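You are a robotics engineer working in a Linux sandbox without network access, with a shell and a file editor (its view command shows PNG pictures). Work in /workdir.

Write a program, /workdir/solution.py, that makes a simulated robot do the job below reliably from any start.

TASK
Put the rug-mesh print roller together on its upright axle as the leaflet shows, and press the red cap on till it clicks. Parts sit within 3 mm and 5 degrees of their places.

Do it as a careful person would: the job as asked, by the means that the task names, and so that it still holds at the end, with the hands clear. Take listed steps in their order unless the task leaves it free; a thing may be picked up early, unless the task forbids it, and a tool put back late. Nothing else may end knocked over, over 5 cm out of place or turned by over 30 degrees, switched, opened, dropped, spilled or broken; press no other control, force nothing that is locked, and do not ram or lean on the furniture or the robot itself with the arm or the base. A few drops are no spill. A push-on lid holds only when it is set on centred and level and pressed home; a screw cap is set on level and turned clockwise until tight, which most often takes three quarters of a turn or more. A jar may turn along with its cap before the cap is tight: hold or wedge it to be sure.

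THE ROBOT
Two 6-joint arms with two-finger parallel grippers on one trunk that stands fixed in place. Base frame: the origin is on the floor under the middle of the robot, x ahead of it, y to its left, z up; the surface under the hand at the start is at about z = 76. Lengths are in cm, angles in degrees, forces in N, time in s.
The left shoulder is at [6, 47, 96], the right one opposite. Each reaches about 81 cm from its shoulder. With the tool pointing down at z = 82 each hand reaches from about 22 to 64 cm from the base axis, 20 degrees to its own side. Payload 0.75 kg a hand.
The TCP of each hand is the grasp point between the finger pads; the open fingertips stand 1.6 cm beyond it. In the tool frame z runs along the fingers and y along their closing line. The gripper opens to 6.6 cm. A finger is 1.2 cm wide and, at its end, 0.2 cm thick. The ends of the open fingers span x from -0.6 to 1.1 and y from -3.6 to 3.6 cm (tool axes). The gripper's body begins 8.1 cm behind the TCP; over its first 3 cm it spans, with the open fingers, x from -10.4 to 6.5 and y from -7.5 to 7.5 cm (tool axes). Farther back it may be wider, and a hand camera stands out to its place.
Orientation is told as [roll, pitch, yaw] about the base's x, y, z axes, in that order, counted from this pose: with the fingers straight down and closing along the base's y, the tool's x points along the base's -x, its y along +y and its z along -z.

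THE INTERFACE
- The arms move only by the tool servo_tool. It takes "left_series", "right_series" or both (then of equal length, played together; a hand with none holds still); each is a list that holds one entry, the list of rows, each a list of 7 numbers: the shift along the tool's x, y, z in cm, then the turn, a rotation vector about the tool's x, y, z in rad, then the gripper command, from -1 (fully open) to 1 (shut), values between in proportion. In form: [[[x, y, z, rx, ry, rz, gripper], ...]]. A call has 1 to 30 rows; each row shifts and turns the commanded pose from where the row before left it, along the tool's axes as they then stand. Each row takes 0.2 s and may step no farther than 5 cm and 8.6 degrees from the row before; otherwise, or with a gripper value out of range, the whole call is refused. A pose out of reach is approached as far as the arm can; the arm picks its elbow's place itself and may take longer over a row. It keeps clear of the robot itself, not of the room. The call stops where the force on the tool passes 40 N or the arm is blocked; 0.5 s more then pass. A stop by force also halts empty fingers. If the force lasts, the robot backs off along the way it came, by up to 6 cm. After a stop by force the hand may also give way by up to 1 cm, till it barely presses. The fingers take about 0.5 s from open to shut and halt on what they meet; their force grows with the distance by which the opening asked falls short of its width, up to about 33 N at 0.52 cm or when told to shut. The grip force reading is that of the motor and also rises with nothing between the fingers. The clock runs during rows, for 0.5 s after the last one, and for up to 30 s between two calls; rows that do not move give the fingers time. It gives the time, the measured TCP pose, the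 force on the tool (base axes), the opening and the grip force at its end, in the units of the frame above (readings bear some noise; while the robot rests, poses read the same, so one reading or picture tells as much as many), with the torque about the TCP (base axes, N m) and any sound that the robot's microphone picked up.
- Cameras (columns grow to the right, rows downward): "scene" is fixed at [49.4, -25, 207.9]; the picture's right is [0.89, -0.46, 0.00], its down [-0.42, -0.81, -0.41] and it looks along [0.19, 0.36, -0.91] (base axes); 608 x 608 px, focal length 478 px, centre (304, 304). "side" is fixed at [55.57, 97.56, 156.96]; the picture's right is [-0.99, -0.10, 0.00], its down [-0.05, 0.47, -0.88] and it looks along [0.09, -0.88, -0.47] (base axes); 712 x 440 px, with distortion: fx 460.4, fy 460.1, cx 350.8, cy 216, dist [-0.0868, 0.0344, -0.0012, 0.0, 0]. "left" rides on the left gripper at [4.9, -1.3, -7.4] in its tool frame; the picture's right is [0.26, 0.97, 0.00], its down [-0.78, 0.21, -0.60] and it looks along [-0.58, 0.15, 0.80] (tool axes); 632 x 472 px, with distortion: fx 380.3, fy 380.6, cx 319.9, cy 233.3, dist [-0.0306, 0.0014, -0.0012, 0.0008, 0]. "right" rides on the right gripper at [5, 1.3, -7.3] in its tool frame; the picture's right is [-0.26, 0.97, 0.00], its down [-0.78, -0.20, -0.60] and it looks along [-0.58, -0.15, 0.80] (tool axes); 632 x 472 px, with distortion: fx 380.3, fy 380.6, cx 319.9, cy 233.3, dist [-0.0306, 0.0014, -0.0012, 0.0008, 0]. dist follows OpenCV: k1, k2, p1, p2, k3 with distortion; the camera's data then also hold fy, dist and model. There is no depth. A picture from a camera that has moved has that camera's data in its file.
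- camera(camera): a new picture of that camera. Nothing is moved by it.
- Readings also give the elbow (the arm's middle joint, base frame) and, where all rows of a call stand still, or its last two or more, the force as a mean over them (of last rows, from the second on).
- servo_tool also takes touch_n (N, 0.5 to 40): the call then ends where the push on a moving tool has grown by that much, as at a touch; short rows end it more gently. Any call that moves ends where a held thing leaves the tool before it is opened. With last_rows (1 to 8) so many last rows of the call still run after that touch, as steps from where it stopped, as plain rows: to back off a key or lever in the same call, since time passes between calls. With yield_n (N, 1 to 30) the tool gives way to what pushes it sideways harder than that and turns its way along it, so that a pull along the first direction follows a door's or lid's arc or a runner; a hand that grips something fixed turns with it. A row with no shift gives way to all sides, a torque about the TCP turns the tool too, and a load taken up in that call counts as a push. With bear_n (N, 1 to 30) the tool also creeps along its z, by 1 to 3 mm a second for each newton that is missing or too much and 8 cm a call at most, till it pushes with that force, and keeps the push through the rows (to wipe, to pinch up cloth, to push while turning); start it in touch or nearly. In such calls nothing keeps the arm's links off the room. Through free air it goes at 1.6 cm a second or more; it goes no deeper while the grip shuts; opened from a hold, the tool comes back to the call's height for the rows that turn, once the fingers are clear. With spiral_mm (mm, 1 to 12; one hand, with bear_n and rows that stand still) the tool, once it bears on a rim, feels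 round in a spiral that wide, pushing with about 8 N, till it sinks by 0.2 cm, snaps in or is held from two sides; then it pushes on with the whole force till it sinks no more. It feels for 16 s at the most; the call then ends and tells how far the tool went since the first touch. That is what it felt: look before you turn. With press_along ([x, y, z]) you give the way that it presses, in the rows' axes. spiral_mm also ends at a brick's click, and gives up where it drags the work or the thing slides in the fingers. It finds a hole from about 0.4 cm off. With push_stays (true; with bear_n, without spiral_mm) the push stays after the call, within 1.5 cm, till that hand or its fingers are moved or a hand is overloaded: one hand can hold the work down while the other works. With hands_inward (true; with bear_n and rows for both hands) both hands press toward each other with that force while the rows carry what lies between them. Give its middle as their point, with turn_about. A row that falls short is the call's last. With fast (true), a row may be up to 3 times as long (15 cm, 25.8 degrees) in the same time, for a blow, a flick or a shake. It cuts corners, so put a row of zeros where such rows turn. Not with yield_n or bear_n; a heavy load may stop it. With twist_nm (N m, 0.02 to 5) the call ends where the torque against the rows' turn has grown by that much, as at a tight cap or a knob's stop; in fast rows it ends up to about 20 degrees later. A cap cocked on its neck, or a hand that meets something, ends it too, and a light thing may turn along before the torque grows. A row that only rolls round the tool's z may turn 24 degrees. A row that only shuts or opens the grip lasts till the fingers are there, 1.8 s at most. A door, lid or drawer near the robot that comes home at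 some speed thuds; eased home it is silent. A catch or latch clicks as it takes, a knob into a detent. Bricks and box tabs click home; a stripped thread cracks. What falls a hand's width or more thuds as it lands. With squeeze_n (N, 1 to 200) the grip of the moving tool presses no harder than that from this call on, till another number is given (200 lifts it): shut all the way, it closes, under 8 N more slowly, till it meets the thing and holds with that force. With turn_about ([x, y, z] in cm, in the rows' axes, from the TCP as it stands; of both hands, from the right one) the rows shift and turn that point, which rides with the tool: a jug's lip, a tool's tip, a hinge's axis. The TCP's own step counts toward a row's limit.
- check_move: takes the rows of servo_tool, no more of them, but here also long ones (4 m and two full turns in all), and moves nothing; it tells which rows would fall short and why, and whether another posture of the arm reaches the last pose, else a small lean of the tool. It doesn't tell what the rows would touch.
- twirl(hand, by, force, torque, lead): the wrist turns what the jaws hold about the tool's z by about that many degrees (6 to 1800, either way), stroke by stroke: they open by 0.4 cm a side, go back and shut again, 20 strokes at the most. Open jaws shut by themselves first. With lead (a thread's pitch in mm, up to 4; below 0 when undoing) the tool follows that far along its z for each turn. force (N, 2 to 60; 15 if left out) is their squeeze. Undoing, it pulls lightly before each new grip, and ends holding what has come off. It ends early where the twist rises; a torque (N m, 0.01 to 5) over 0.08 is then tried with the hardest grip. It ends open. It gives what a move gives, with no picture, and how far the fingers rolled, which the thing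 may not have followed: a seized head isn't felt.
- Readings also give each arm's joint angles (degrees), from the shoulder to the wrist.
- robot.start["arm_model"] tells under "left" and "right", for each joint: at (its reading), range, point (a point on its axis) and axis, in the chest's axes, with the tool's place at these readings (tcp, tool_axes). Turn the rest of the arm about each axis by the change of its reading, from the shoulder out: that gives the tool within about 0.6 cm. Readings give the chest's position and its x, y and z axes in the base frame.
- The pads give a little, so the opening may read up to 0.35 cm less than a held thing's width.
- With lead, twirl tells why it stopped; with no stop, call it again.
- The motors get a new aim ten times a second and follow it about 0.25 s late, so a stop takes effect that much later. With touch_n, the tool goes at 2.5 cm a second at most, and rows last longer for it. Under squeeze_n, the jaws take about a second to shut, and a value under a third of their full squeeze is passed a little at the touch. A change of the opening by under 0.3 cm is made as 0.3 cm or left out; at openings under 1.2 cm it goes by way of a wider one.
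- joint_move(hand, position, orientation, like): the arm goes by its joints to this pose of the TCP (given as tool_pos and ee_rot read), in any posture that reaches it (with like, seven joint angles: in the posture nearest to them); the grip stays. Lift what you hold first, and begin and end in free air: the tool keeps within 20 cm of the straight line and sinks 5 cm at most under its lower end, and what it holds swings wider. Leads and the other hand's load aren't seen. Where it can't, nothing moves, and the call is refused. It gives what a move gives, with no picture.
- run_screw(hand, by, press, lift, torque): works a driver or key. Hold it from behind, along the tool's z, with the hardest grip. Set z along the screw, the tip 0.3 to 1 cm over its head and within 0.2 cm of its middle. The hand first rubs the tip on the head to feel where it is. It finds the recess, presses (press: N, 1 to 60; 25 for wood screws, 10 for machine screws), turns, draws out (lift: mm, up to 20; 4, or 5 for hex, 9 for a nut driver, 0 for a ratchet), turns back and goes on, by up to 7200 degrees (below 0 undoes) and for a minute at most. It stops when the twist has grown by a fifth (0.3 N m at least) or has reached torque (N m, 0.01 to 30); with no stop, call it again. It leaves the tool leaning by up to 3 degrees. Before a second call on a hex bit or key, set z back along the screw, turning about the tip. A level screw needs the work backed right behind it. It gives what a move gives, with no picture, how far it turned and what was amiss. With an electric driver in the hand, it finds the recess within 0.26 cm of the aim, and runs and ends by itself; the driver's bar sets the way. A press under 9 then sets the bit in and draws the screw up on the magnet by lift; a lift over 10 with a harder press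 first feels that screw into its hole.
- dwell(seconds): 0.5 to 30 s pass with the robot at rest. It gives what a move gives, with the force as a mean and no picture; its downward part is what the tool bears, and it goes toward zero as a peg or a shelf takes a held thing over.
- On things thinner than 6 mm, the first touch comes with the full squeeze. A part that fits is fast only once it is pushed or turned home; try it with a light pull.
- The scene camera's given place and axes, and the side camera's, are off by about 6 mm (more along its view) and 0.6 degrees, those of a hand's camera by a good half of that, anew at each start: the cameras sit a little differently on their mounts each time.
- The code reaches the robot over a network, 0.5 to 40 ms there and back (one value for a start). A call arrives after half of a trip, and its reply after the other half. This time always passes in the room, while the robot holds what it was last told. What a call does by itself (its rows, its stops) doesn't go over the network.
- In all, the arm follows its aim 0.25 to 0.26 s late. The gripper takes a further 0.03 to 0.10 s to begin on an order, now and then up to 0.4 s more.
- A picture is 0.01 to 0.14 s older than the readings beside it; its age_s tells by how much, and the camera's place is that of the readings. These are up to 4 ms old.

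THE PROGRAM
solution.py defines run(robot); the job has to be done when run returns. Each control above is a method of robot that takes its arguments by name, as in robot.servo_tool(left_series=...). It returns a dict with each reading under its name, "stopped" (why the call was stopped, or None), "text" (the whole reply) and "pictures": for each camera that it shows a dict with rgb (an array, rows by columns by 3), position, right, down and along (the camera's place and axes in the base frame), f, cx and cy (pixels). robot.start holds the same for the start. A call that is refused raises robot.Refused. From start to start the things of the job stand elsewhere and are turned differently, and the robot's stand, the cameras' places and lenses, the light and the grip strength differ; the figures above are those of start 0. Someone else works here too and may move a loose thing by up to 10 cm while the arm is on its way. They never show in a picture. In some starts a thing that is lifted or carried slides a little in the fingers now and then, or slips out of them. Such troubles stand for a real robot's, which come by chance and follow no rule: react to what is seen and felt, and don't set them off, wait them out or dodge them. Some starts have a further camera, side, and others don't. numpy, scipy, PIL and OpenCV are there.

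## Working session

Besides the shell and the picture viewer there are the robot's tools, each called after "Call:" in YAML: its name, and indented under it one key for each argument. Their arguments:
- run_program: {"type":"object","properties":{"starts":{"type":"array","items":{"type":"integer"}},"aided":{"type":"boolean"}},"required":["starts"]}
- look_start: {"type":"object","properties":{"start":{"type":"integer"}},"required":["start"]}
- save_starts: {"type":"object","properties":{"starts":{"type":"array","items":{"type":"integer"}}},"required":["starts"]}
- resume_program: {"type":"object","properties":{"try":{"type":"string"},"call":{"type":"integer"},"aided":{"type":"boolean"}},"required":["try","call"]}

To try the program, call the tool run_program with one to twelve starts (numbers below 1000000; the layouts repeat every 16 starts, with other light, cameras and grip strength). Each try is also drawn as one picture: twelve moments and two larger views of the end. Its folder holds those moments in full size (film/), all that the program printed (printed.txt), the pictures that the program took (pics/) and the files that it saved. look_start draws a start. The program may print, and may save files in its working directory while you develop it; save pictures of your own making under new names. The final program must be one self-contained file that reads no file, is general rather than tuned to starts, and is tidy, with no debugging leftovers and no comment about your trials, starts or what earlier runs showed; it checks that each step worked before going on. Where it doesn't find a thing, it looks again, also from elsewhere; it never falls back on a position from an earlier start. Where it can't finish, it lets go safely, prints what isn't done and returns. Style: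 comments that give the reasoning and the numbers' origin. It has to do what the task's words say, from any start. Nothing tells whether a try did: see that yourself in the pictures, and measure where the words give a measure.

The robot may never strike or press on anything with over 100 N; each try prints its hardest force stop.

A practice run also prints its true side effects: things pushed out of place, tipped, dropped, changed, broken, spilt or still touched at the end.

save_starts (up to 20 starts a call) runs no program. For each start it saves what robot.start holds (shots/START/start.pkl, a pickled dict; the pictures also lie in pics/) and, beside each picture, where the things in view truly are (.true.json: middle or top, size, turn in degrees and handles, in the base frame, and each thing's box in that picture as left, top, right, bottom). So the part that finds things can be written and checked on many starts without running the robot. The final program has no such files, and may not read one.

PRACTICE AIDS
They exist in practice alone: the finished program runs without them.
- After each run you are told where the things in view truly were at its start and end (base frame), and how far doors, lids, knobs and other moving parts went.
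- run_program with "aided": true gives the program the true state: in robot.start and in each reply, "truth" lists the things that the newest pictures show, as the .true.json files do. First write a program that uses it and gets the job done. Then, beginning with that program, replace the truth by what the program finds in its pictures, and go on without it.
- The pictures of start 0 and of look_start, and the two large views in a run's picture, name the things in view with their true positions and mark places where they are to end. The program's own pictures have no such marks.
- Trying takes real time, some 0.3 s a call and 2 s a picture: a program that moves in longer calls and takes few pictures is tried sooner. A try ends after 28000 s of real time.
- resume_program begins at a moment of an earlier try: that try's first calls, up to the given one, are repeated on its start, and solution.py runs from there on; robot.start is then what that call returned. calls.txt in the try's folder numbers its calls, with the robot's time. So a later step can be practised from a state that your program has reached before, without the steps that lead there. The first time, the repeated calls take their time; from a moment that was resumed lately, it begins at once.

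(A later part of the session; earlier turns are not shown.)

```bash
cd /workdir; cat src/c_view.py src/d_models.py
```

```text
# ---------------------------------------------------------------- pictures

# A model's edge, point by point: its direction, the way out of the body, and a weight that
# is 0 where the edge is hidden. tint tells how red, green and blue change on the way out;
# all zeros stands for a change of any kind.
Edge = namedtuple("Edge", "points tangents outward weight tint")


def edge(points, tangents, outward, tint, weight=1.0):
    full = [np.broadcast_to(a, points.shape) for a in (tangents, outward, tint)]
    return Edge(points, full[0], full[1], np.broadcast_to(weight, points.shape[:-1]), full[2])


def line(a, b, count, outward, tint, weight=1.0):
    a, b = np.asarray(a, float), np.asarray(b, float)
    points = a + np.outer((np.arange(count) + 0.5) / count, b - a)
    return edge(points, unit(b - a), np.asarray(outward, float), tint, weight)


def joined(edges):
    axis = edges[0].weight.ndim - 1
    return Edge(*(np.concatenate(field, axis) for field in zip(*edges)))


class View:
    """A picture, freed of lens distortion, with the pose of its camera."""

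    def __init__(self, picture, camera):
        self.lens = np.array([[picture["f"], 0, picture["cx"]],
                              [0, picture.get("fy", picture["f"]), picture["cy"]], [0, 0, 1.0]])
        rgb = np.ascontiguousarray(picture["rgb"]).astype(np.float32)
        rgb = cv2.undistort(rgb, self.lens, np.asarray(picture.get("dist", np.zeros(5)), float))
        self.rgb = cv2.GaussianBlur(rgb, (0, 0), 0.7)
        self.camera = camera
        self.open = np.ones(rgb.shape[:2], np.float32)

    def pixels(self, points, camera=None):
        camera = self.camera if camera is None else camera
        local = (points - camera[..., None, :3, 3]) @ camera[..., :3, :3] @ self.lens.T
        return local[..., :2] / np.maximum(local[..., 2:], 0.05)

    def sample(self, image, pixels):
        """Interpolated values of an image; 0 outside of it."""
        flat = np.clip(pixels, -9, 9999).reshape(-1, 2).astype(np.float32)
        rows = np.resize(flat, (len(flat) // 1000 + 1, 1000, 2))
        values = cv2.remap(image, rows, None, cv2.INTER_LINEAR)
        values = values.reshape(-1, *image.shape[2:])[:len(flat)]
        return values.reshape(pixels.shape[:-1] + image.shape[2:])

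    def sees(self, pixels):
        return self.sample(self.open, pixels) > 0.99

    def cover(self, corners, margin, camera=None):
        """Leave out what a convex body hides."""
        hull = cv2.convexHull(np.clip(self.pixels(corners, camera), -9999, 9999).astype(np.int32))
        cv2.fillConvexPoly(self.open, hull, 0)
        cv2.polylines(self.open, [hull], True, 0, 2 * margin + 1)

    def across(self, model, camera):
        """Where a model edge lies in the picture, and its outward normals there."""
        at = self.pixels(model.points, camera)
        normal = unit(self.pixels(model.points + 0.01 * model.tangents, camera) - at)[..., ::-1] * [1, -1]
        outward = self.pixels(model.points + 0.01 * model.outward, camera) - at
        return at, normal * np.where(dot(normal, outward) < 0, -1, 1)[..., None]

    def match(self, model, reach, camera, masked):
        """Search across each point of a model edge, up to reach pixels, for the real edge."""
        at, normal = self.across(model, camera)
        steps = np.arange(-reach - 1, reach + 1.1, 0.5)
        path = at[:, None] + steps[:, None] * normal[:, None]
        colours = self.sample(self.rgb, path)
        seen = self.sees(path) if masked else colours.max(-1) > 0
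        level = colours.mean((1, 2))[:, None, None] + 20
        slope = (colours[:, 2:] - colours[:, :-2]) / level
        strength = np.where(model.tint.any(1)[:, None], dot(slope, model.tint[:, None]), norm(slope))
        before, middle, after = strength[:, :-2], strength[:, 1:-1], strength[:, 2:]
        peaks = (middle >= before) & (middle > after) & seen[:, :-4] & seen[:, 4:]
        merit = np.sqrt(np.maximum(middle, 0)) * peaks * np.exp(-0.5 * (steps[2:-2] / reach) ** 2)
        best = np.arange(len(at)), merit.argmax(1)
        bend = np.minimum(before + after - 2 * middle, -1e-9)[best]
        offset = steps[2:-2][best[1]] + 0.25 * np.clip((before - after)[best] / bend, -2, 2)
        # Grain makes slopes of some 1.5 % a pixel; from 5 % on an edge is beyond doubt.
        trust = np.clip((middle[best] * peaks[best] - 0.015) / 0.035, 0, 1)
        visible = model.weight * seen[:, len(steps) // 2]
        return Match(at + offset[:, None] * normal, normal, trust * visible, visible)


Match = namedtuple("Match", "pixels normal weight visible")


def misses(scenes, matches):
    return np.concatenate([dot(view.pixels(model.points, camera) - match.pixels, match.normal)
                           for (view, model, camera, _), match in zip(scenes, matches)])


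def solve(model, matches, x, mean, spread, scale, noise):
    """Gauss-Newton steps on matched edges; misses beyond scale pixels lose their say."""
    weight = np.concatenate([match.weight for match in matches]) / noise ** 2
    for _ in range(2):
        miss = misses(model(x), matches)
        slopes = np.array([(misses(model(x + step), matches) - miss) * 1e3
                           for step in np.diag(spread) * 1e-3])
        weighted = slopes * weight / (1 + (miss / scale) ** 2) ** 2
        information = weighted @ slopes.T + np.eye(len(x))
        x = x - spread * np.linalg.solve(information, weighted @ miss + (x - mean) / spread)
    return x, inv(information) * np.outer(spread, spread)


Fit = namedtuple("Fit", "x covariance support seen matches")


def fit(model, x, spread, reaches, mean=None, noise=2.0):
    """Fit parameters x, expected within spread of mean, to the edges in some pictures.

    model(x) lists (view, edge, camera, masked). support tells, for each entry, the share
    of the visible points that found an edge within about a pixel, and seen their number.
    """
    mean = x if mean is None else mean
    for reach in reaches:
        matches = [view.match(outline, reach, camera, masked) for view, outline, camera, masked in model(x)]
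        x, covariance = solve(model, matches, x, mean, np.asarray(spread, float), 0.8 * reach, noise)
    found = [(match.weight * np.exp(-0.5 * (misses([scene], [match]) / 1.2) ** 2)).sum()
             for scene, match in zip(model(x), matches)]
    seen = np.array([match.visible.sum() for match in matches])
    return Fit(x, covariance, np.array(found) / (seen + 1e-6), seen, matches)


# ---------------------------------------------------------------- what the fixed things look like

def outline(shape, eye, count=36):
    """The edges of a turned body that an eye (or many), given in the body's frame, sees."""
    eye = eye[..., None, :]
    radial, edges = ring(count), []
    around = np.cross(UP, radial)
    rims = np.array(shape.rims)
    slopes = unit(np.diff(rims, axis=0)[:, ::-1] * [1, -1])
    faces = [-UP] + [r * radial + z * UP for r, z in slopes] + [UP]
    for (radius, height), below, above in zip(rims, faces, faces[1:]):
        points = radius * radial + height * UP + 0 * eye
        facing = sum(dot(eye - points, face) > 0 for face in (below, above))
        tint = np.where(facing[..., None] == 1, shape.tint, shape.crease)
        edges.append(edge(points, around, below + above, tint, np.choose(facing, [0, 1, shape.crease_weight])))
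    bearing, distance = np.arctan2(eye[..., 1], eye[..., 0]), norm(eye[..., :2])
    for low, high, (r, z) in zip(rims, rims[1:], slopes):
        cosine = (r * low[0] + z * (low[1] - eye[..., 2])) / (r * distance + 1e-9)
        steps = count // 4 if shape.rims[-1][1] > 2 else 2
        profile = low + np.outer((np.arange(steps) + 0.5) / steps, high - low)
        for side in (-1, 1):
            out = spin(2, bearing + side * np.arccos(np.clip(cosine, -1, 1)))[..., 0]
            edges.append(edge(profile[:, :1] * out + profile[:, 1:] * UP, r * UP - z * out, r * out + z * UP,
                              shape.tint, 1.0 * (abs(cosine) < 1)))
    for radius, height, tint in shape.holes:
        radial = ring(count if radius > 1 else count // 3)
        points = radius * radial + height * UP + 0 * eye
        steep = unit(eye - points)[..., 2] * np.sign(height) > 0.15
        edges.append(edge(points, np.cross(UP, radial), radial, tint, 1.0 * steep))
    return joined(edges)


def seen_in(view, shape, frame, camera=None):
    """A body's outline as a view would show it, in the form that fit() takes."""
    camera = inv(frame) @ (view.camera if camera is None else camera)
    return view, outline(shape, camera[:3, 3]), camera, True


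def board_edge(spacing=0.5):
    corners = BOARD * [[-1, -1, 1], [1, -1, 1], [1, 1, 1], [-1, 1, 1]] - 0.08 * UP
    return joined([line(a, b, int(norm(b - a) / spacing), np.cross(unit(b - a), UP), DARKER)
                   for a, b in zip(corners, np.roll(corners, -1, 0))])


def finger_point(side, gap, front, outer, back):
    """A point on one of a finger's four long edges, back cm behind its tip, in the tool frame.

    Widths and slopes are measured on the fingers' outlines in the hand cameras.
    """
    x = 0.48 + 0.211 * back if front else -0.48 - 0.345 * back
    y = min(0.25 + 0.414 * back, 2.9) if outer else 0.093 * back
    return np.array([x, side * (gap / 2 + y), TIP - back])


def finger_edge(gap):
    """The three edges of each finger that the hand's camera sees against the room."""
    edges = []
    for side in (-1, 1):
        spans = [((0, 0, 0), (1, 0, 0), 10, [0, -side, 1]), ((1, 1, 0.2), (1, 1, 2.8), 20, [1, 0, 0]),
                 ((0, 0, 0.2), (0, 0, 5.5), 20, [-1, 0, 0])]
        edges += [line(finger_point(side, gap, *a), finger_point(side, gap, *b), count, out, LIGHTER)
                  for a, b, count, out in spans]
    return joined(edges)


def board_contrast(view, frames):
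    """For many board poses in the camera's frame, how well each explains the picture."""
    log = np.log(cv2.GaussianBlur(view.rgb, (0, 0), 1.5) + 20)
    light = np.where(view.open > 0, log[..., 1] + log[..., 2], np.nan).astype(np.float32) / 2
    teal = np.clip(log[..., 1] - log[..., 0] + 0.1, 0, 0.3) * view.open
    rim = board_edge(1.5)
    handle = np.linspace(*HANDLE_ENDS, 12)
    scores = []
    for batch in np.array_split(inv(frames), len(frames) // 2000 + 1):
        inner, outer = (view.sample(light, view.pixels(rim.points + d * rim.outward, batch))
                        for d in (-0.6, 0.6))
        step = np.where((inner > 4) & (outer > 3), np.clip(inner - outer, -0.3, 0.3), 0)
        scores.append(step.sum(1) + view.sample(teal, view.pixels(handle, batch)).sum(1))
    return np.concatenate(scores)


def scene_view(picture):
    axes = np.array([picture["right"], picture["down"], picture["along"]], float).T
    return View(picture, pose(Rotation.from_matrix(axes).as_matrix(), picture["position"]))


def find_board(view):
    """The board's pose in the base frame: the best of all places and turns in the arms' reach."""
    def frames(x):
        return pose(spin(2, x[..., 2]), np.stack([x[..., 0], x[..., 1], 0 * x[..., 0] + TABLE_HEIGHT], -1))

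    places = lattice(np.arange(26, 60, 1.0), np.arange(-26, 27, 1.0), np.arange(0, 360, 4) * DEG)
    best = places[board_contrast(view, inv(view.camera) @ frames(places)).argmax()]
    rim = board_edge()
    found = fit(lambda x: [(view, rim, inv(frames(x)) @ view.camera, True)], best, [1, 1, 3 * DEG], [4, 3, 2])
    return frames(found.x), found.support[0]
```

```bash
cd /workdir; cat src/e_arm.py src/f_parts.py
```

```text
# ---------------------------------------------------------------- where an arm truly is

class Arm:
    """Maps an arm's readings to the true poses of its fingers and camera, in the board's frame.

    The readings are some degrees off. That is put down to joint offsets, joints that sag with
    their lever, the shoulder's place and the camera's mount, all fitted to pictures of the board.
    """

    SPREAD = np.r_[[1 * DEG] * 3, [4 * DEG] * 3, [1.5 * DEG / 50] * 6, [0.5 * DEG] * 2, 1.5 * DEG, 2, 2, 0.8,
                   [0.4 * DEG] * 3, [0.4] * 3, [0.1] * 3]

    def __init__(self, name, start):
        self.name = name
        self.side = 1 if name == "left" else -1
        self.shoulder = np.add(start["chest position"], start["arm_model"][name]["point"][1])
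        self.board = np.eye(4)
        self.errors = np.zeros(len(self.SPREAD))
        self.board_hue = np.zeros(2)
        look, right = unit([-0.577, 0.153 * self.side, 0.802]), unit([0.256 * self.side, 0.967, 0])
        axes = Rotation.from_matrix(np.c_[right, np.cross(look, right), look]).as_matrix()
        self.nominal_mount = pose(axes, [4.5, -1.3 * self.side, -7.38])

    def read_pose(self, readings):
        """The tool's pose about the shoulder as the motors tell it."""
        angles = Rotation.from_euler("xyz", readings[self.name + "_ee_rot"], degrees=True)
        return pose(angles.as_matrix() @ spin(1, np.pi), readings[self.name + "_tool_pos"] - self.shoulder)

    def root(self, errors):
        return inv(self.board) @ pose(np.eye(3), self.shoulder) @ nudge(errors[12:18])

    def mount(self, errors=None):
        return self.nominal_mount @ nudge((self.errors if errors is None else errors)[18:24])

    def tool_at(self, joints, errors=None):
        errors = self.errors if errors is None else errors
        true = joints + errors[:6] + errors[6:12] * forward(joints)[1]
        return self.root(errors) @ forward(true)[0] @ pose(np.eye(3), PADS + errors[24:27])

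    def joints_for(self, tool):
        true = inverse(inv(self.root(self.errors)) @ tool @ pose(np.eye(3), -PADS - self.errors[24:27]))
        joints = true - self.errors[:6]
        for _ in range(2):
            joints = true - self.errors[:6] - self.errors[6:12] * forward(joints)[1]
        return joints

    def view(self, picture, readings):
        view = View(picture, None)
        view.joints, view.gap = inverse(self.read_pose(readings)), readings[self.name + "_finger_gap"]
        self.settle(view)
        return view

    def settle(self, view, margin=3):
        """Give a view its pose by the present calibration, and leave out the fingers."""
        view.tool = self.tool_at(view.joints)
        view.camera = view.tool @ self.mount()
        view.board_hue = self.board_hue
        view.open[:] = 1
        for side in (-1, 1):
            corners = [finger_point(side, view.gap, front, outer, back)
                       for front in (0, 1) for outer in (0, 1) for back in (0, 6)]
            view.cover(np.array(corners), margin, self.mount())

    def scenes(self, views, errors, model):
        cameras = self.tool_at(np.array([view.joints for view in views]), errors) @ self.mount(errors)
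        return [(view, model, camera, True) for view, camera in zip(views, cameras)]

    def find_fingers(self, views):
        """Fit the mount to the open fingers, which stay dark while the room changes behind them."""
        merged = copy(views[0])
        merged.rgb = np.max([view.rgb for view in views], 0).clip(0, 140)
        fingers, red = finger_edge(OPEN), merged.rgb[..., 0]
        shifts = lattice(*[np.arange(-1.2, 1.21, 0.1)] * 2, np.arange(-1.5, 1.51, 0.25))
        at, normal = merged.across(fingers, self.nominal_mount @ pose(np.eye(3), shifts))
        contrast = merged.sample(red, at + 4 * normal) - merged.sample(red, at - 4 * normal)
        errors = np.zeros(len(self.SPREAD))
        errors[21:24] = shifts[contrast.sum(1).argmax()]

        def model(x):
            return [(merged, fingers, self.mount(x), False)]

        return model, fit(model, errors, self.SPREAD, [8, 6, 4, 3], 0 * errors)

    def align(self, view, limit):
        """Turn a view's camera, by up to limit degrees, till the board fits: its score and pose."""
        self.settle(view)
        steps = np.arange(-limit, limit + 0.1) * DEG
        turns = lattice(steps, steps, steps[::2])
        tried = view.camera @ pose(Rotation.from_rotvec(turns).as_matrix(), np.zeros(3))
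        scores = board_contrast(view, inv(tried)) - norm(turns) / (limit * DEG)
        return scores.max(), tried[scores.argmax()]

    def calibrate(self, views):
        """Fit the errors to pictures of the board; returns the share of its rim that was found."""
        rim, zero = board_edge(), np.zeros(len(self.SPREAD))
        fingers, found = self.find_fingers(views)
        self.errors, matches, used = found.x, found.matches, []

        def model(x):
            return fingers(x) + self.scenes(used, x, rim)

        # A corner alone fits in many ways, so the pictures that show most of the board lead.
        for view in sorted(views, key=lambda view: -self.align(view, 12)[0]):
            camera = self.align(view, 6 if used else 12)[1]
            found = fit(lambda x: [(view, rim, camera @ nudge(x), True)], np.zeros(6),
                        [2 * DEG] * 3 + [1.5] * 3, [20, 16, 12, 8, 5, 3])
            if found.support[0] > 0.55:
                used, matches = used + [view], matches + found.matches
                for scale in (60, 20, 8, 3):
                    self.errors, _ = solve(model, matches, self.errors, zero, self.SPREAD, scale, 3.0)
        used = views
        found = fit(model, self.errors, self.SPREAD, [14, 10, 6, 4, 3, 2], zero, 3.0)
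        self.errors = found.x
        for view in views:
            self.settle(view)
        self.board_hue[:] = np.median(np.concatenate([board_hues(view) for view in views]), 0)
        return found


# ---------------------------------------------------------------- finding the parts

class Part:
    """A loose part: its kind, the pose of its middle (z along its axis), and how well it was seen."""

    def __init__(self, kind, frame, merit=0.0):
        self.kind, self.shape, self.frame, self.merit = kind, SHAPES[kind], frame, merit

    @property
    def centre(self):
        return self.frame[:3, 3]

    @property
    def axis(self):
        return self.frame[:3, 2]


def hue(rgb):
    """Log ratios red / green and green / blue; they stay the same in shade and at any exposure."""
    return -np.diff(np.log(rgb + 10), axis=-1)


def board_hues(view):
    at = view.pixels(lattice(np.arange(-8, 9.0), np.arange(-23, 24.0), BOARD[2:]))
    return hue(view.sample(view.rgb, at[view.sees(at)]))


def likeness(view, shape):
    """An image of how much each spot has a part's colour. The board's hue takes out the colour cast."""
    hues = hue(cv2.GaussianBlur(view.rgb, (0, 0), 2.5)) - view.board_hue
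    return np.exp(-0.5 * (((hues - shape.hue) / shape.hue_spread) ** 2).sum(-1)).astype(np.float32)


def floor_height(points):
    return BOARD[2] * (abs(points[..., :2]) < BOARD[:2]).all(-1)


def resting(shape, spots, axes):
    """Poses of a part that rests at these spots with these axes."""
    height = shape.half * abs(axes[..., 2]) + shape.radius * norm(axes[..., :2])
    return pose(along(axes), spots * [1, 1, 0] + (floor_height(spots) + height)[..., None] * UP)


def colour_scores(shape, views, images, centres):
    """How much the pictures show a part's colour round these centres."""
    total, count = 0, 0.5
    for view, image in zip(views, images):
        spread = ring(6) @ view.camera[:3, :3].T * 0.5 * shape.radius
        spread[:, 2] *= min(1, shape.half / shape.radius)
        at = view.pixels(centres[..., None, :] + spread)
        seen = view.sees(at)
        total, count = total + (view.sample(image, at) * seen).mean(-1), count + seen.mean(-1)
    return total / count


def outline_scores(shape, views, frames):
    """How much contrast the pictures have across a part's outline, for many poses of it."""
    total, count = 0, 10
    for view in views:
        cameras = inv(frames) @ view.camera
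        model = outline(shape._replace(holes=[]), cameras[:, :3, 3], 12)
        at, normal = view.across(model, cameras)
        inner, outer = (view.sample(view.rgb, at + step * normal) for step in (-3.5, 3.5))
        change = (outer - inner) / (inner + outer + 40).mean(-1, keepdims=True) * 2
        strength = np.where(model.tint.any(-1), dot(change, model.tint), norm(change))
        weight = model.weight * view.sees(at - 4 * normal) * view.sees(at + 4 * normal)
        total, count = total + (weight * np.clip(strength / 0.3, -1, 1)).sum(-1), count + weight.sum(-1)
    return total / count


def moved(frame, x):
    """A part's pose after a shift and a tilt about its own x and y."""
    return shifted(frame @ nudge(np.r_[x[3:5], np.zeros(4)]), x[:3])


def refine(part, views, reaches=(10, 8, 6, 4, 3, 2), shift=0.6, tilt=15 * DEG):
    """Fit a part's pose to its outline. Its merit is the share of the outline that is really there."""
    found = fit(lambda x: [seen_in(view, part.shape, moved(part.frame, x)) for view in views],
                np.zeros(5), [shift] * 3 + [tilt] * 2, reaches)
    return Part(part.kind, moved(part.frame, found.x), (found.support * found.seen).sum() / (found.seen.sum() + 10))


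def search(kind, views, spots):
    """Places where a part of this kind may be, best first: by colour, by contrast, then by a fit."""
    shape = SHAPES[kind]
    images = [likeness(view, shape) for view in views]
    level = ring(12) if kind == "cap" else ring(24)[:12]
    axes = np.vstack([UP, unit(ring(6) * 0.33 + UP), level] + [-UP] * (kind == "cap"))
    frames = []
    for group in (axes[abs(axes[:, 2]) > 0.5], level):
        colour = colour_scores(shape, views, images, resting(shape, spots, group[0])[:, :3, 3])
        best = np.argsort(-colour)[:min(250, (colour > 0.15).sum())]
        frames.append(resting(shape, spots[best, None], group).reshape(-1, 4, 4))
    frames = np.concatenate(frames)
    frames = frames[fixture_distance(frames[:, :3, 3]) > 0.5 * min(shape.radius, shape.half)]
    if not len(frames):
        return []
    scores = outline_scores(shape, views, frames) * np.sqrt(colour_scores(shape, views, images, frames[:, :3, 3]))
    found = []
    while len(found) < 6 and scores.max() > 0.12:
        frame = frames[scores.argmax()]
        alike = abs(frames[:, :3, 2] @ frame[:3, 2] - 1) < 0.5 if kind == "cap" else True
        scores[(norm(frames[:, :3, 3] - frame[:3, 3]) < shape.radius) & alike] = 0
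        near = [view for view in views if view.sees(view.pixels(frame[None, :3, 3] + 2 * ring(6))).any()]
        part = refine(Part(kind, frame), near or views)
        part.merit *= min(1, colour_scores(shape, views, images, part.centre) / 0.4)
        found.append(part)
    return sorted(found, key=lambda part: -part.merit)
```

```bash
cd /workdir; cat src/g_room.py src/h_hand.py src/i_plan.py; cat dev/lib.py dev/plan.py; cat /tmp/b.py
```

```text
# ---------------------------------------------------------------- clearances

def box_distance(points, low, high):
    beyond = np.maximum(low - points, points - high)
    return norm(np.maximum(beyond, 0)) + np.minimum(beyond.max(-1), 0)


def rod_distance(points, radius, low, high):
    """Distance from an upright cylinder on the z axis."""
    return box_distance(np.stack([norm(points[..., :2]), points[..., 2]], -1),
                        np.array([-radius, low]), np.array([radius, high]))


def fixture_distance(points):
    return np.min([box_distance(points, *block) for block in BLOCKS], 0)


def room_distance(points, parts):
    """Distance from the table, the board and all that stands on it, the given parts included."""
    found = [points[..., 2], box_distance(points, -BOARD, BOARD), fixture_distance(points),
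             rod_distance(points - AXLE, 0.3, 0, AXLE_TOP), rod_distance(points - AXLE, 0.7, 0, COLLAR_TOP),
             np.maximum(points[..., 2] - CLUTTER_HEIGHT, -box_distance(points[..., :2], *WORK_AREA))]
    found += [rod_distance(points - [x, y, 0], radius, 0, top) for x, y, radius, top in POSTS]
    for part in parts:
        local = (points - part.centre) @ part.frame[:3, :3]
        found.append(rod_distance(local, part.shape.radius, -part.shape.half, part.shape.half))
    return np.min(found, 0)


def gripper_balls(side, gap):
    """Centres and radii of balls that outline a gripper, in the tool frame."""
    centres, radii = [], []
    for back in (0, 0.4, 0.9, 1.5, 2.2, 3, 4, 5, 6.2, 7.5, 9):
        for finger in (-1, 1):
            for outer in (0, 1):
                ends = [finger_point(finger, gap, front, outer, min(back, 6.6)) for front in (0, 1)]
                row = np.linspace(*ends, 3 if back < 4 else 4)
                centres += list(row * [1, 1, 0] + (TIP - back) * UP)
                radii += [0.09 * back] * len(row)
    for low, high in GRIPPER_BLOCKS:
        block = lattice(*[np.linspace(a, b, int((b - a) / 2.5) + 2) for a, b in zip(low, high)])
        centres += list(block * [1, side, 1])
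        radii += [0.7] * len(block)
    return np.array(centres), np.array(radii)


def part_balls(shape, hold):
    """The same for a part that is held at this pose in the tool frame."""
    heights = np.linspace(-shape.half, shape.half, 2 + int(shape.half))
    points = np.vstack([ring(10) * radius + z * UP for z in heights for radius in (shape.radius, shape.radius / 2)])
    return placed(hold, points), np.zeros(len(points))


def clearance(balls, tools, parts):
    centres, radii = balls
    points = centres @ np.swapaxes(tools[..., :3, :3], -1, -2) + tools[..., None, :3, 3]
    return (room_distance(points.astype(np.float32), parts) - radii).min(-1)


# ---------------------------------------------------------------- moving an arm

class Trouble(Exception):
    """A step did not work; the job may try again in another way."""


class Hand(Arm):
    """An arm that moves to true poses. Each joint rests short of its aim by its friction, so the
    aim is set beyond the goal by a lag, one for each direction, that is learned on the way."""

    LAG = np.array([[-0.25, -0.9, -0.6, -0.3, -0.3, -0.3], [0.25, 0.5, 0.4, 0.3, 0.3, 0.3]]) * DEG

    def __init__(self, robot, name):
        super().__init__(name, robot.start)
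        self.robot, self.readings = robot, robot.start
        self.aim = self.read_pose(robot.start)
        self.lag = self.LAG.copy()
        self.opening = OPEN
        self.held = None
        self.axle = AXLE.copy()

    @property
    def joints(self):
        return inverse(self.read_pose(self.readings))

    @property
    def tool(self):
        return self.tool_at(self.joints)

    @property
    def gap(self):
        return self.readings[self.name + "_finger_gap"]

    def balls(self, gap=None):
        """The outline of the gripper with what it holds."""
        found = [gripper_balls(self.side, self.gap if gap is None else gap)]
        if self.held:
            found.append(part_balls(self.held.shape, self.held.frame))
        return [np.concatenate(field) for field in zip(*found)]

    def strain(self, tools):
        """How awkward these poses are for the arm; infinite within some degrees of its limits."""
        q = np.moveaxis(self.joints_for(tools), -1, 0) / DEG
        cost = ((np.maximum(75 - q[2], 0) / 22) ** 2 + (q[3] / 40) ** 2
                + (np.maximum(35 - q[4], 0) / 15) ** 2 + (q[5] / 100) ** 2)
        possible = ((q[1] < 66) & (q[2] > 38) & (q[2] < 150) & (abs(q[3]) < 100)
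                    & (q[4] > 14) & (q[4] < 121) & (abs(q[5]) < 165))
        return np.where(possible, cost, np.inf)

    def send(self, aims, rest=1, **options):
        """Play joint aims as rows, followed by rows that stand still."""
        rows, grip = [], 1 - 2 * self.opening / OPEN
        for goal in (forward(joints)[0] for joints in aims):
            start = self.aim
            count = int(max(norm(goal[:3, 3] - start[:3, 3]) / 4.8, norm(turn_between(start, goal)) / (8.3 * DEG))) + 1
            for k in range(count):
                after = blend(start, goal, (k + 1) / count)
                rows.append([*(inv(self.aim) @ after)[:3, 3], *turn_between(self.aim, after), grip])
                self.aim = after
        rows = np.array(rows + [[0] * 6 + [grip]] * rest, float).tolist()
        for first in range(0, len(rows), 30):
            self.readings = self.robot.servo_tool(**{self.name + "_series": [rows[first:first + 30]]}, **options)
            if self.readings["stopped"]:
                raise Trouble("the %s arm was stopped: %s" % (self.name, self.readings["stopped"]))

    def follow(self, path, learn=True):
        """Go through these joint angles."""
        before, lag, aims = self.joints, inverse(self.aim) - self.joints, []
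        for last, joints in zip([before, *path], path):
            lag = np.where(joints - last > 0.012 * DEG, np.maximum(lag, self.lag[1]), lag)
            lag = np.where(joints - last < -0.012 * DEG, np.minimum(lag, self.lag[0]), lag)
            aims.append(joints + lag)
        self.send(aims)
        if learn and len(path) == 1:
            went, lag = self.joints - before, aims[-1] - self.joints
            for row, sign in enumerate((-1, 1)):
                self.lag[row] += np.where((went * sign > 0.06 * DEG) & ((path[0] - before) * sign > 0),
                                          0.5 * (lag - self.lag[row]), 0)

    def step(self, tool, point, learn=True):
        """One move towards a pose, exact at a point in the tool frame; returns what is then missing.

        The wrist sticks and slips by some tenths of a degree, so it is left alone while it is
        that near, and the three big joints make up for it.
        """
        now, joints, goal = self.joints, self.joints_for(tool), placed(tool, point)
        joints[3:] = np.where(abs(joints - now) < 0.7 * DEG, now, joints)[3:]
        spots = placed(self.tool_at(joints + np.vstack([np.zeros(6), 1e-4 * np.eye(6)[:3]])), point)
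        joints[:3] += np.linalg.solve((spots[1:] - spots[0]).T * 1e4, goal - spots[0])
        self.follow([joints], learn)
        missing = goal - placed(self.tool, point)
        dbg('step', missing=missing, goal=goal, want=joints, lag=self.lag.copy())  #DBG
        return missing

    def home_in(self, tool, point, tolerance, tries=8):
        """Correct till the point is within tolerance sideways; its height matters less."""
        missing = placed(tool, point) - placed(self.tool, point)
        for _ in range(tries):
            if norm(missing * [1, 1, 0.3]) < tolerance:
                break
            missing = self.step(tool, point)
        return norm(missing[:2])

    def glide(self, tool, point, stride, learn=True):
        """Go straight to a pose in short strides; False if something is in the way."""
        start = self.tool
        way = placed(tool, point) - placed(start, point)
        count = int(norm(way) / stride) + 1
        for k in range(count):
            share = (k + 1) / count
            between = shifted(tool, (share - 1) * way)
            if self.step(between, point, learn) @ unit(way) > 0.5 and k > 0:
                return False
        return True

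    def route(self, start, goal, stride):
        """Joint angles from pose to pose: by the joints, but with the height changing evenly."""
        ends = self.joints_for(np.array([start, goal]))
        count = int(max(norm(goal[:3, 3] - start[:3, 3]), 22 * abs(ends[1] - ends[0]).max()) / stride) + 1
        tools = self.tool_at(np.linspace(*ends, count + 1))
        tools[:, 2, 3] = np.linspace(start[2, 3], goal[2, 3], count + 1)
        return tools[1:]

    def travel(self, goal, parts):
        """Go up, across and down to a pose, no higher than it takes to clear everything."""
        start, balls = self.tool, self.balls()
        ends = np.array([start, goal])
        lowest = (placed(ends[:, None], balls[0])[..., 2] - balls[1]).min(1)
        enough = min(1.5, clearance(balls, ends, parts).min() - 0.15)
        # A part that was moved unseen stands 7 cm high at most; short ways need not mind that.
        short = norm((goal - start)[:2, 3]) < 3 and norm(turn_between(start, goal)) < 15 * DEG
        best = None
        for level in ([0] if short else []) + list(np.arange(8.5, 18, 1.5)):
            tops = shifted(ends, np.maximum(level - lowest, 0)[:, None] * UP)
            legs = [(a, b) for a, b in zip([start, *tops], [*tops, goal]) if abs(a - b).max() > 1e-6]
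            room = min([clearance(balls, self.route(*leg, 1.2), parts).min() for leg in legs] + [9])
            if best is None or (room > best[0] + 0.1 and (self.joints_for(tops)[:, 2] > 25 * DEG).all()):
                best = room, legs
            if best[0] >= enough:
                break
        if best[0] < min(enough, 0.3):
            raise Trouble("no free way for the %s hand" % self.name)
        for leg in best[1]:
            self.follow(self.joints_for(self.route(*leg, 2.5 if self.held else 3.5)))

    def park(self, parts):
        """Rest the hand at its own side, out of the other's way and out of the scene camera's sight."""
        rest = pose(attitude(-self.side * 25 * DEG, 0), [26, self.side * 38, TABLE_HEIGHT + 27])
        goal = inv(self.board) @ rest
        if norm((goal - self.tool)[:3, 3]) > 5:
            self.travel(goal, parts)

    def set_fingers(self, opening, **options):
        self.opening = opening
        self.send([], rest=3, **options)

    def picture(self):
        return self.view(self.robot.camera(camera=self.name)["pictures"][self.name], self.readings)

    def heading_to(self, point):
        offset = point - self.root(self.errors)[:3, 3]
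        return np.arctan2(offset[1], offset[0])

    def viewpoint(self, point, distance, heading, lean, parts, margin=1.5):
        """The free pose nearest to the wish that shows a point between the fingertips, or None."""
        changes = lattice(np.arange(-60, 61, 12.0), np.arange(-20, 31, 10.0), [0, -3, 4])
        sight = placed(self.mount(), unit([0, -0.2, 1]) * (distance + changes[:, 2:]))
        rotations = attitude(heading + changes[:, 0] * DEG, lean + changes[:, 1] * DEG)
        tools = pose(rotations, point - turned(rotations, sight))
        eyes = (tools @ self.mount())[:, :3, 3]
        rays = point + np.linspace(2.5, 10, 11)[:, None] * unit(eyes - point)[:, None]
        hidden = room_distance(rays, [part for part in parts if norm(part.centre - point) > 1]).min(1) < 0.3
        cost = ((changes / [20, 14, 3]) ** 2).sum(1) + 0.3 * self.strain(tools) + 6 * hidden
        cost[clearance(self.balls(OPEN), tools, parts) < margin] = np.inf
        return tools[cost.argmin()] if cost.min() < np.inf else None

    def look(self, point, distance, heading, lean, parts, margin=1.5):
        """A list with the view of a point, or an empty one if the hand cannot get there."""
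        tool = self.viewpoint(np.asarray(point, float), distance, heading, lean, parts, margin)
        if tool is None:
            return []
        if self.opening < OPEN:
            self.set_fingers(OPEN)
        self.travel(tool, parts)
        self.send([], rest=1)
        return [self.picture()]


# ---------------------------------------------------------------- choosing grips

HEADINGS = np.arange(0, 360, 10) * DEG
RISES = np.array([0.4, 0.9, 1.5, 2.2, 3, 4, 5, 6.5, 8])

Grasp = namedtuple("Grasp", "cost hand tool opening way_out direct")
Landing = namedtuple("Landing", "cost frame drop")


def grip_pose(shape, lean):
    """The tool's pose in a part's frame for a grip across it, leaning against its axis."""
    back = 0.5 * abs(np.sin(lean))
    # The fingertips' lower corners stay 0.15 cm above a flat part's foot. A tall part is taken
    # a little above its middle, so that it hangs and the camera sees both its ends.
    height = 0.8 if shape.half > 2 else 0.15 - shape.half + back * np.cos(lean) + 0.48 * abs(np.sin(lean))
    rotation = attitude(0, lean)
    return pose(rotation, height * UP - (TIP - back) * rotation[:, 2])


def tightness(room):
    return np.where(room > 0.12, 8 * np.maximum(0.55 - room, 0), np.inf)


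def landing(hand, shape, hold, seat, parts, lift, drops):
    """The best way round to lower a held part, from lift cm up, till its middle is at seat.

    Where the gripper has no room that far down, it lets go up to drops cm above.
    """
    frames = pose(spin(2, HEADINGS), seat)
    tools = frames @ inv(hold)
    cost = (hand.strain(tools) + hand.strain(shifted(tools, lift * UP))) / 2
    good = np.argsort(cost)[:min(14, np.isfinite(cost).sum())]
    if not len(good):
        return Landing(np.inf, None, 0)
    balls = gripper_balls(hand.side, 2 * shape.radius + 0.8)
    room = clearance(balls, shifted(tools[good, None], RISES[:, None] * UP), parts)
    room = np.minimum.accumulate(room[:, ::-1], 1)[:, ::-1]
    drop = RISES - RISES[0]
    total = cost[good, None] + tightness(room - 0.2 * (drop > 0)) + np.where(drop <= drops, 0.7 * drop, np.inf)
    k, level = np.unravel_index(total.argmin(), total.shape)
    return Landing(total[k, level], frames[good[k]], drop[level])


def free_spot(hand, shape, hold, parts, hands):
    """The best place on the board to stand a held part, for a hand that reaches the axle to take it."""
    spots = lattice(np.arange(-6, 6.1, 1.5), np.arange(-21, 21.1, 1.5), [BOARD[2] + shape.half])
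    column = spots[:, None] * [1, 1, 0] + np.array([1.5, 3, 6])[:, None] * UP
    around = column[:, :, None] + ring(12) * (shape.radius + 1.2)
    free = room_distance(np.concatenate([column[:, :, None], around], 2), parts).min((1, 2)) > 0.55
    crowd = np.maximum(6 - room_distance(spots * [1, 1, 0] + 8 * UP, parts), 0)

    def easiest(hand, points, hold):
        return hand.strain(pose(spin(2, HEADINGS), points[..., None, :]) @ inv(hold)).min(-1)

    usual = inv(grip_pose(shape, 25 * DEG))
    again = np.min([easiest(other, spots, usual) + easiest(other, AXLE + 13 * UP, usual) for other in hands], 0)
    cost = np.where(free, again + easiest(hand, spots, hold) + 0.3 * crowd + 0.02 * spots[:, 0] ** 2, np.inf)
    best = Landing(np.inf, None, 0)
    for k in np.argsort(cost)[:min(4, np.isfinite(cost).sum())]:
        found = landing(hand, shape, hold, spots[k], parts, 8, 0)
        best = min(best, found._replace(cost=(found.cost + cost[k]) / 2), key=lambda option: option.cost)
    return best


def choose_grasp(hands, part, others, seat, takers=None):
    """The best grip on a part: one that can go straight to seat on the axle, else one to move it by."""
    shape, best = part.shape, None
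    frames = [part.frame]
    if part.kind != "cap":
        frames.append(part.frame @ pose(spin(1, np.pi), np.zeros(3)))
    frames = (np.array(frames)[:, None] @ pose(spin(2, HEADINGS), np.zeros(3))).reshape(-1, 4, 4)
    for hand in takers or hands:
        for lean in np.array([22, 30, 14, 45, 5, -10, -30, -45, 60, -60]) * DEG:
            tools = frames @ grip_pose(shape, lean)
            cost = hand.strain(tools) + 0.3 * hand.strain(shifted(tools, 9 * UP)) + ((lean / DEG - 22) / 25) ** 2
            good = np.nonzero((tools[:, 2, 2] < -0.3) & (cost < (best.cost if best else np.inf)))[0]
            if not len(good):
                continue
            options = []
            for play in (1.4, 0.7):
                balls = gripper_balls(hand.side, 2 * shape.radius + play)
                for way in (UP + 0 * tools[good, :3, 2], -tools[good, :3, 2]):
                    path = shifted(tools[good, None], np.r_[0, RISES][:, None] * way[:, None])
                    room = clearance(balls, path, others)
                    room = np.where(room[:, 0] > 0.05, room[:, 1:].min(1), 0)
                    room = np.minimum(room, 0.25 + clearance(balls, path[:, :1], [part])[:, 0])
                    carried = clearance(part_balls(shape, inv(grip_pose(shape, lean))), path[:, 2:], others).min(1)
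                    total = cost[good] + tightness(room) + np.where(carried > -0.1, 0, np.inf) + 0.3 * len(options)
                    k = total.argmin()
                    options.append(Grasp(total[k], hand, tools[good[k]], 2 * shape.radius + play, way[k], False))
            grasp = min(options, key=lambda option: option.cost)
            if grasp.cost >= (best.cost if best else np.inf):
                continue
            hold, onward = inv(grip_pose(shape, lean)), np.inf
            if seat is not None and 10 * DEG < lean < 35 * DEG:
                onward = landing(hand, shape, hold, seat, others, AXLE_TOP + 1.5 + shape.half - seat[2], 5).cost
                grasp = grasp._replace(direct=bool(onward < 6))
            if not grasp.direct:
                onward = 4 + free_spot(hand, shape, hold, others, hands).cost
            if grasp.cost + onward < (best.cost if best else np.inf):
                best = grasp._replace(cost=grasp.cost + onward)
    return best
import glob,pickle,sys,time,json,os
for _f in sorted(glob.glob('/workdir/src/[a-y]_*.py')): exec(compile(open(_f).read(),_f,'exec'))
np.set_printoptions(linewidth=200,suppress=True,precision=3)
def grid(ims,n):
    ims=list(ims)
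    while len(ims)%n: ims.append(ims[0]*0)
    return np.vstack([np.hstack(ims[i:i+n]) for i in range(0,len(ims),n)])
def save(path,rgb): cv2.imwrite(path,np.ascontiguousarray(np.clip(rgb,0,255).astype(np.uint8)[:,:,::-1]))
def draw(im,uv,col=(255,0,255),s=1,r=0):
    for u,v in np.reshape(uv,(-1,2)):
        u=int(round((u+.5)*s-.5));v=int(round((v+.5)*s-.5))
        if 0<=u<im.shape[1] and 0<=v<im.shape[0]: im[max(v-r,0):v+r+1,max(u-r,0):u+r+1]=col
def crop(view,centre,half,s,marks=(),gain=None):
    c=np.round(centre).astype(int); M=np.array([[s,0,(-c[0]+half+.5)*s-.5],[0,s,(-c[1]+half+.5)*s-.5]],float)
    im=cv2.warpAffine(view.rgb,M,(int(2*half*s),int(2*half*s)),flags=cv2.INTER_CUBIC)
    if gain: im=im*gain/np.percentile(im,98)
    im=np.clip(im,0,255).astype(np.uint8)
    for uv,col in marks: draw(im,np.reshape(uv,(-1,2))-c+half,col,s)
    return im
def load(run): return pickle.load(open(f'/workdir/runs/{run}/log.pkl','rb'))
RUNS=['003_start3','003_start6']+['006_start%d'%i for i in (1,2,4,5,7,8,10,12,13,14,15)]
def calibrated(run,h,L=None):
    L=L or load(run); B,x=pickle.load(open('/workdir/tmp/cal.pkl','rb'))[run,h]
    a=Arm(h,L['start']); a.board=B; a.errors=x
    E=[e for e in L['log'] if e['tag']=='pic' and e['cam']==h]; V=[a.view(e['pic'],e['r']) for e in E]
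    a.board_hue[:]=np.median(np.concatenate([board_hues(v) for v in V]),0)
    for v,e in zip(V,E): v.name=e['name']
    return a,V
KIND={'roller end disc':'disc','wooden roller core':'core','mesh roller sleeve':'sleeve','red axle cap':'cap'}
def true_parts(truth,b=None):
    if b is None: b=[t for t in truth if t['name']=='roller project board'][0]['centre']
    return [(KIND[t['name']],np.array(t['centre'])-[b[0],b[1],76],t) for t in truth if t['name'] in KIND]
def rect(v,origin,ex,ey,nx,ny,s):
    u=np.arange(int(nx*s))/s; w=np.arange(int(ny*s))/s
    P=np.array(origin,float)+u[None,:,None]*np.array(ex,float)+w[:,None,None]*np.array(ey,float)
    return v.sample(v.rgb,v.pixels(P)).clip(0,255).astype(np.uint8)
def dbg(*a,**k): pass
exec(open('/workdir/dev/lib.py').read())
class Rb: pass
seats=[('disc',3.05),('core',6.45),('sleeve',6.4),('disc',9.85),('cap',11.0)]
for n in map(int,sys.argv[1:]) if sys.argv[1:] else range(16):
    r=Rb(); r.start=pickle.load(open(f'/workdir/shots/{n}/start.pkl','rb'))
    T=json.load(open(f'/workdir/shots/{n}/pics/000_scene.true.json')); T=T if isinstance(T,list) else T['things']
    b=[t for t in T if t['name']=='roller project board'][0]['centre']
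    hands=[Hand(r,h) for h in ('left','right')]
    for h in hands: h.board=pose(np.eye(3),[b[0],b[1],76])
    loose=[]
    for k,c,t in true_parts(T):
        ax=UP
        if t['tilt']:
            tl=t['tilt']*DEG; d=np.array([np.sign(c[0]),0,0]) if abs(c[1])<24 else np.array([0,np.sign(c[1]),0])
            if t['tilt']>60: d=unit([1,.3,0]) if k!='cap' else unit([.8,.6,0])
            ax=UP*np.cos(tl)+d*np.sin(tl)
        loose.append(Part(k,pose(along(ax),c+[0,0,.02])))
    stack=[]; s='%2d '%n; t0=time.time()
    for k,z in seats:
        seat=AXLE+z*UP
        for rep in range(3):
            G=[(choose_grasp(hands,p,[o for o in loose+stack if o is not p],seat),p) for p in loose if p.kind==k]; G=[g for g in G if g[0]]
            if not G: s+='| %s NONE '%k; break
            g,p=min(G,key=lambda a:a[0].cost); others=[o for o in loose+stack if o is not p]; hold=inv(g.tool)@p.frame
            if hold[2,2]>0 and k!='cap' or (abs(hold[2,2])<1e-3): hold=hold@pose(spin(1,np.pi),np.zeros(3))
            s+='| %s %s c%.1f b%.0f%s%s'%(k,g.hand.name[0],g.cost,np.arctan2(-hold[0,2],-hold[2,2])/DEG,' tight' if g.opening<2*p.shape.radius+1 else '',' ax' if g.way_out[2]<.999 else '')
            if g.direct:
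                l=landing(g.hand,p.shape,hold,seat,others,AXLE_TOP+1.5+p.shape.half-z,5); s+=' d%.1f '%l.drop
                loose.remove(p); stack.append(Part(k,pose(np.eye(3),seat))); break
            l=free_spot(g.hand,p.shape,hold,others,hands); p.frame=l.frame; s+=' ->%.0f,%.0f '%tuple(p.centre[:2])
    print(s,'%.0fs'%(time.time()-t0),flush=True)
exec(open('dev/lib.py').read())
Shape=namedtuple('Shape','rims holes tint crease crease_weight')
def shapes(k,d):
    if k=='disc': return Shape([(d[0],-d[1]),(d[0],d[1])],[(d[2],s*d[1],LIGHTER) for s in (1,-1)],LIGHTER,ANY,.3)
    if k=='core': return Shape([(d[0],-d[1]),(d[0],d[1])],[(d[2],s*d[1],LIGHTER) for s in (1,-1)],ANY,ANY,1)
    if k=='sleeve': return Shape([(d[0],-d[1]),(d[0],d[1])],[(d[2],s*d[1],-DARKER) for s in (1,-1)],LESS_TEAL,LESS_TEAL,1)
    if k=='cap': return Shape([(d[0],-.75),(d[0],d[1]),(d[2],d[3])],[],LESS_RED,ANY,0)
D={'disc':[1.9,.4,.42],'core':[1.65,3,.5],'sleeve':[1.9,3,1.73],'cap':[.85,.3,.5,.75]}
res={k:[] for k in list(D)+['axle']}; ims=[]
def axle(x):
    foot=np.r_[x[0:2],x[4]];tip=np.r_[x[2:4],x[5]]; F=pose(along(tip-foot),foot); Ln=norm(tip-foot); return F,Ln
def axle_edge(x,eye):
    F,Ln=axle(x); r=ring(20)
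    sh=outline(Shape([(x[6],.5),(x[6],8.3)],[],ANY,ANY,0),eye); sh=Edge(*(f[72:] for f in sh))
    return joined([sh,edge(r*x[7],np.cross(UP,r),r,LESS_BLUE,1.*(r@unit(eye*[1,1,0])>-.85)),edge(ring(12)*x[8]+Ln*UP,np.cross(UP,ring(12)),ring(12),LESS_BLUE)])
for run in RUNS:
  L=load(run); P=true_parts(L['start']['truth'])
  for h in ('left','right'):
    a,V=calibrated(run,h,L)
    if len(V)<8: continue
    for k,c,t in P:
        if t['tilt']: continue
        W=[v for v in V if v.sees(v.pixels(c[None])).all() and norm(v.camera[:3,3]-c)<36]
        if len(W)<3: continue
        d=np.array(D[k],float)
        f=fit(lambda x:[seen_in(v,shapes(k,x[3:]),pose(np.eye(3),x[:3])) for v in W],np.r_[c,d],np.r_[[.3]*3,[.1]*len(d)],[4,3,2,2])
        res[k].append(np.r_[f.x[:3]-c,f.x[3:],(f.support*f.seen).sum()/f.seen.sum()])
    W=[v for v in V if norm(v.camera[:3,3]-[2.5,3.5,8])<26]
    if len(W)<3: continue
    def model(x):
        F,Ln=axle(x); return [(v,axle_edge(x,(inv(F)@v.camera)[:3,3]),inv(F)@v.camera,True) for v in W]
    f=fit(model,np.array([2.5,3.55,2.5,3.55,2.6,11.3,.29,.7,.18]),np.r_[[.2]*6,[.05]*3],[4,3,2,2])
    res['axle'].append(np.r_[f.x,(f.support*f.seen).sum()/f.seen.sum()])
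for k,r in res.items():
    r=np.array(r); print(k,len(r),'med',np.median(r,0),'\n    sd',r.std(0),'min sup',r[:,-1].min())
print(np.array(res['axle']))
```

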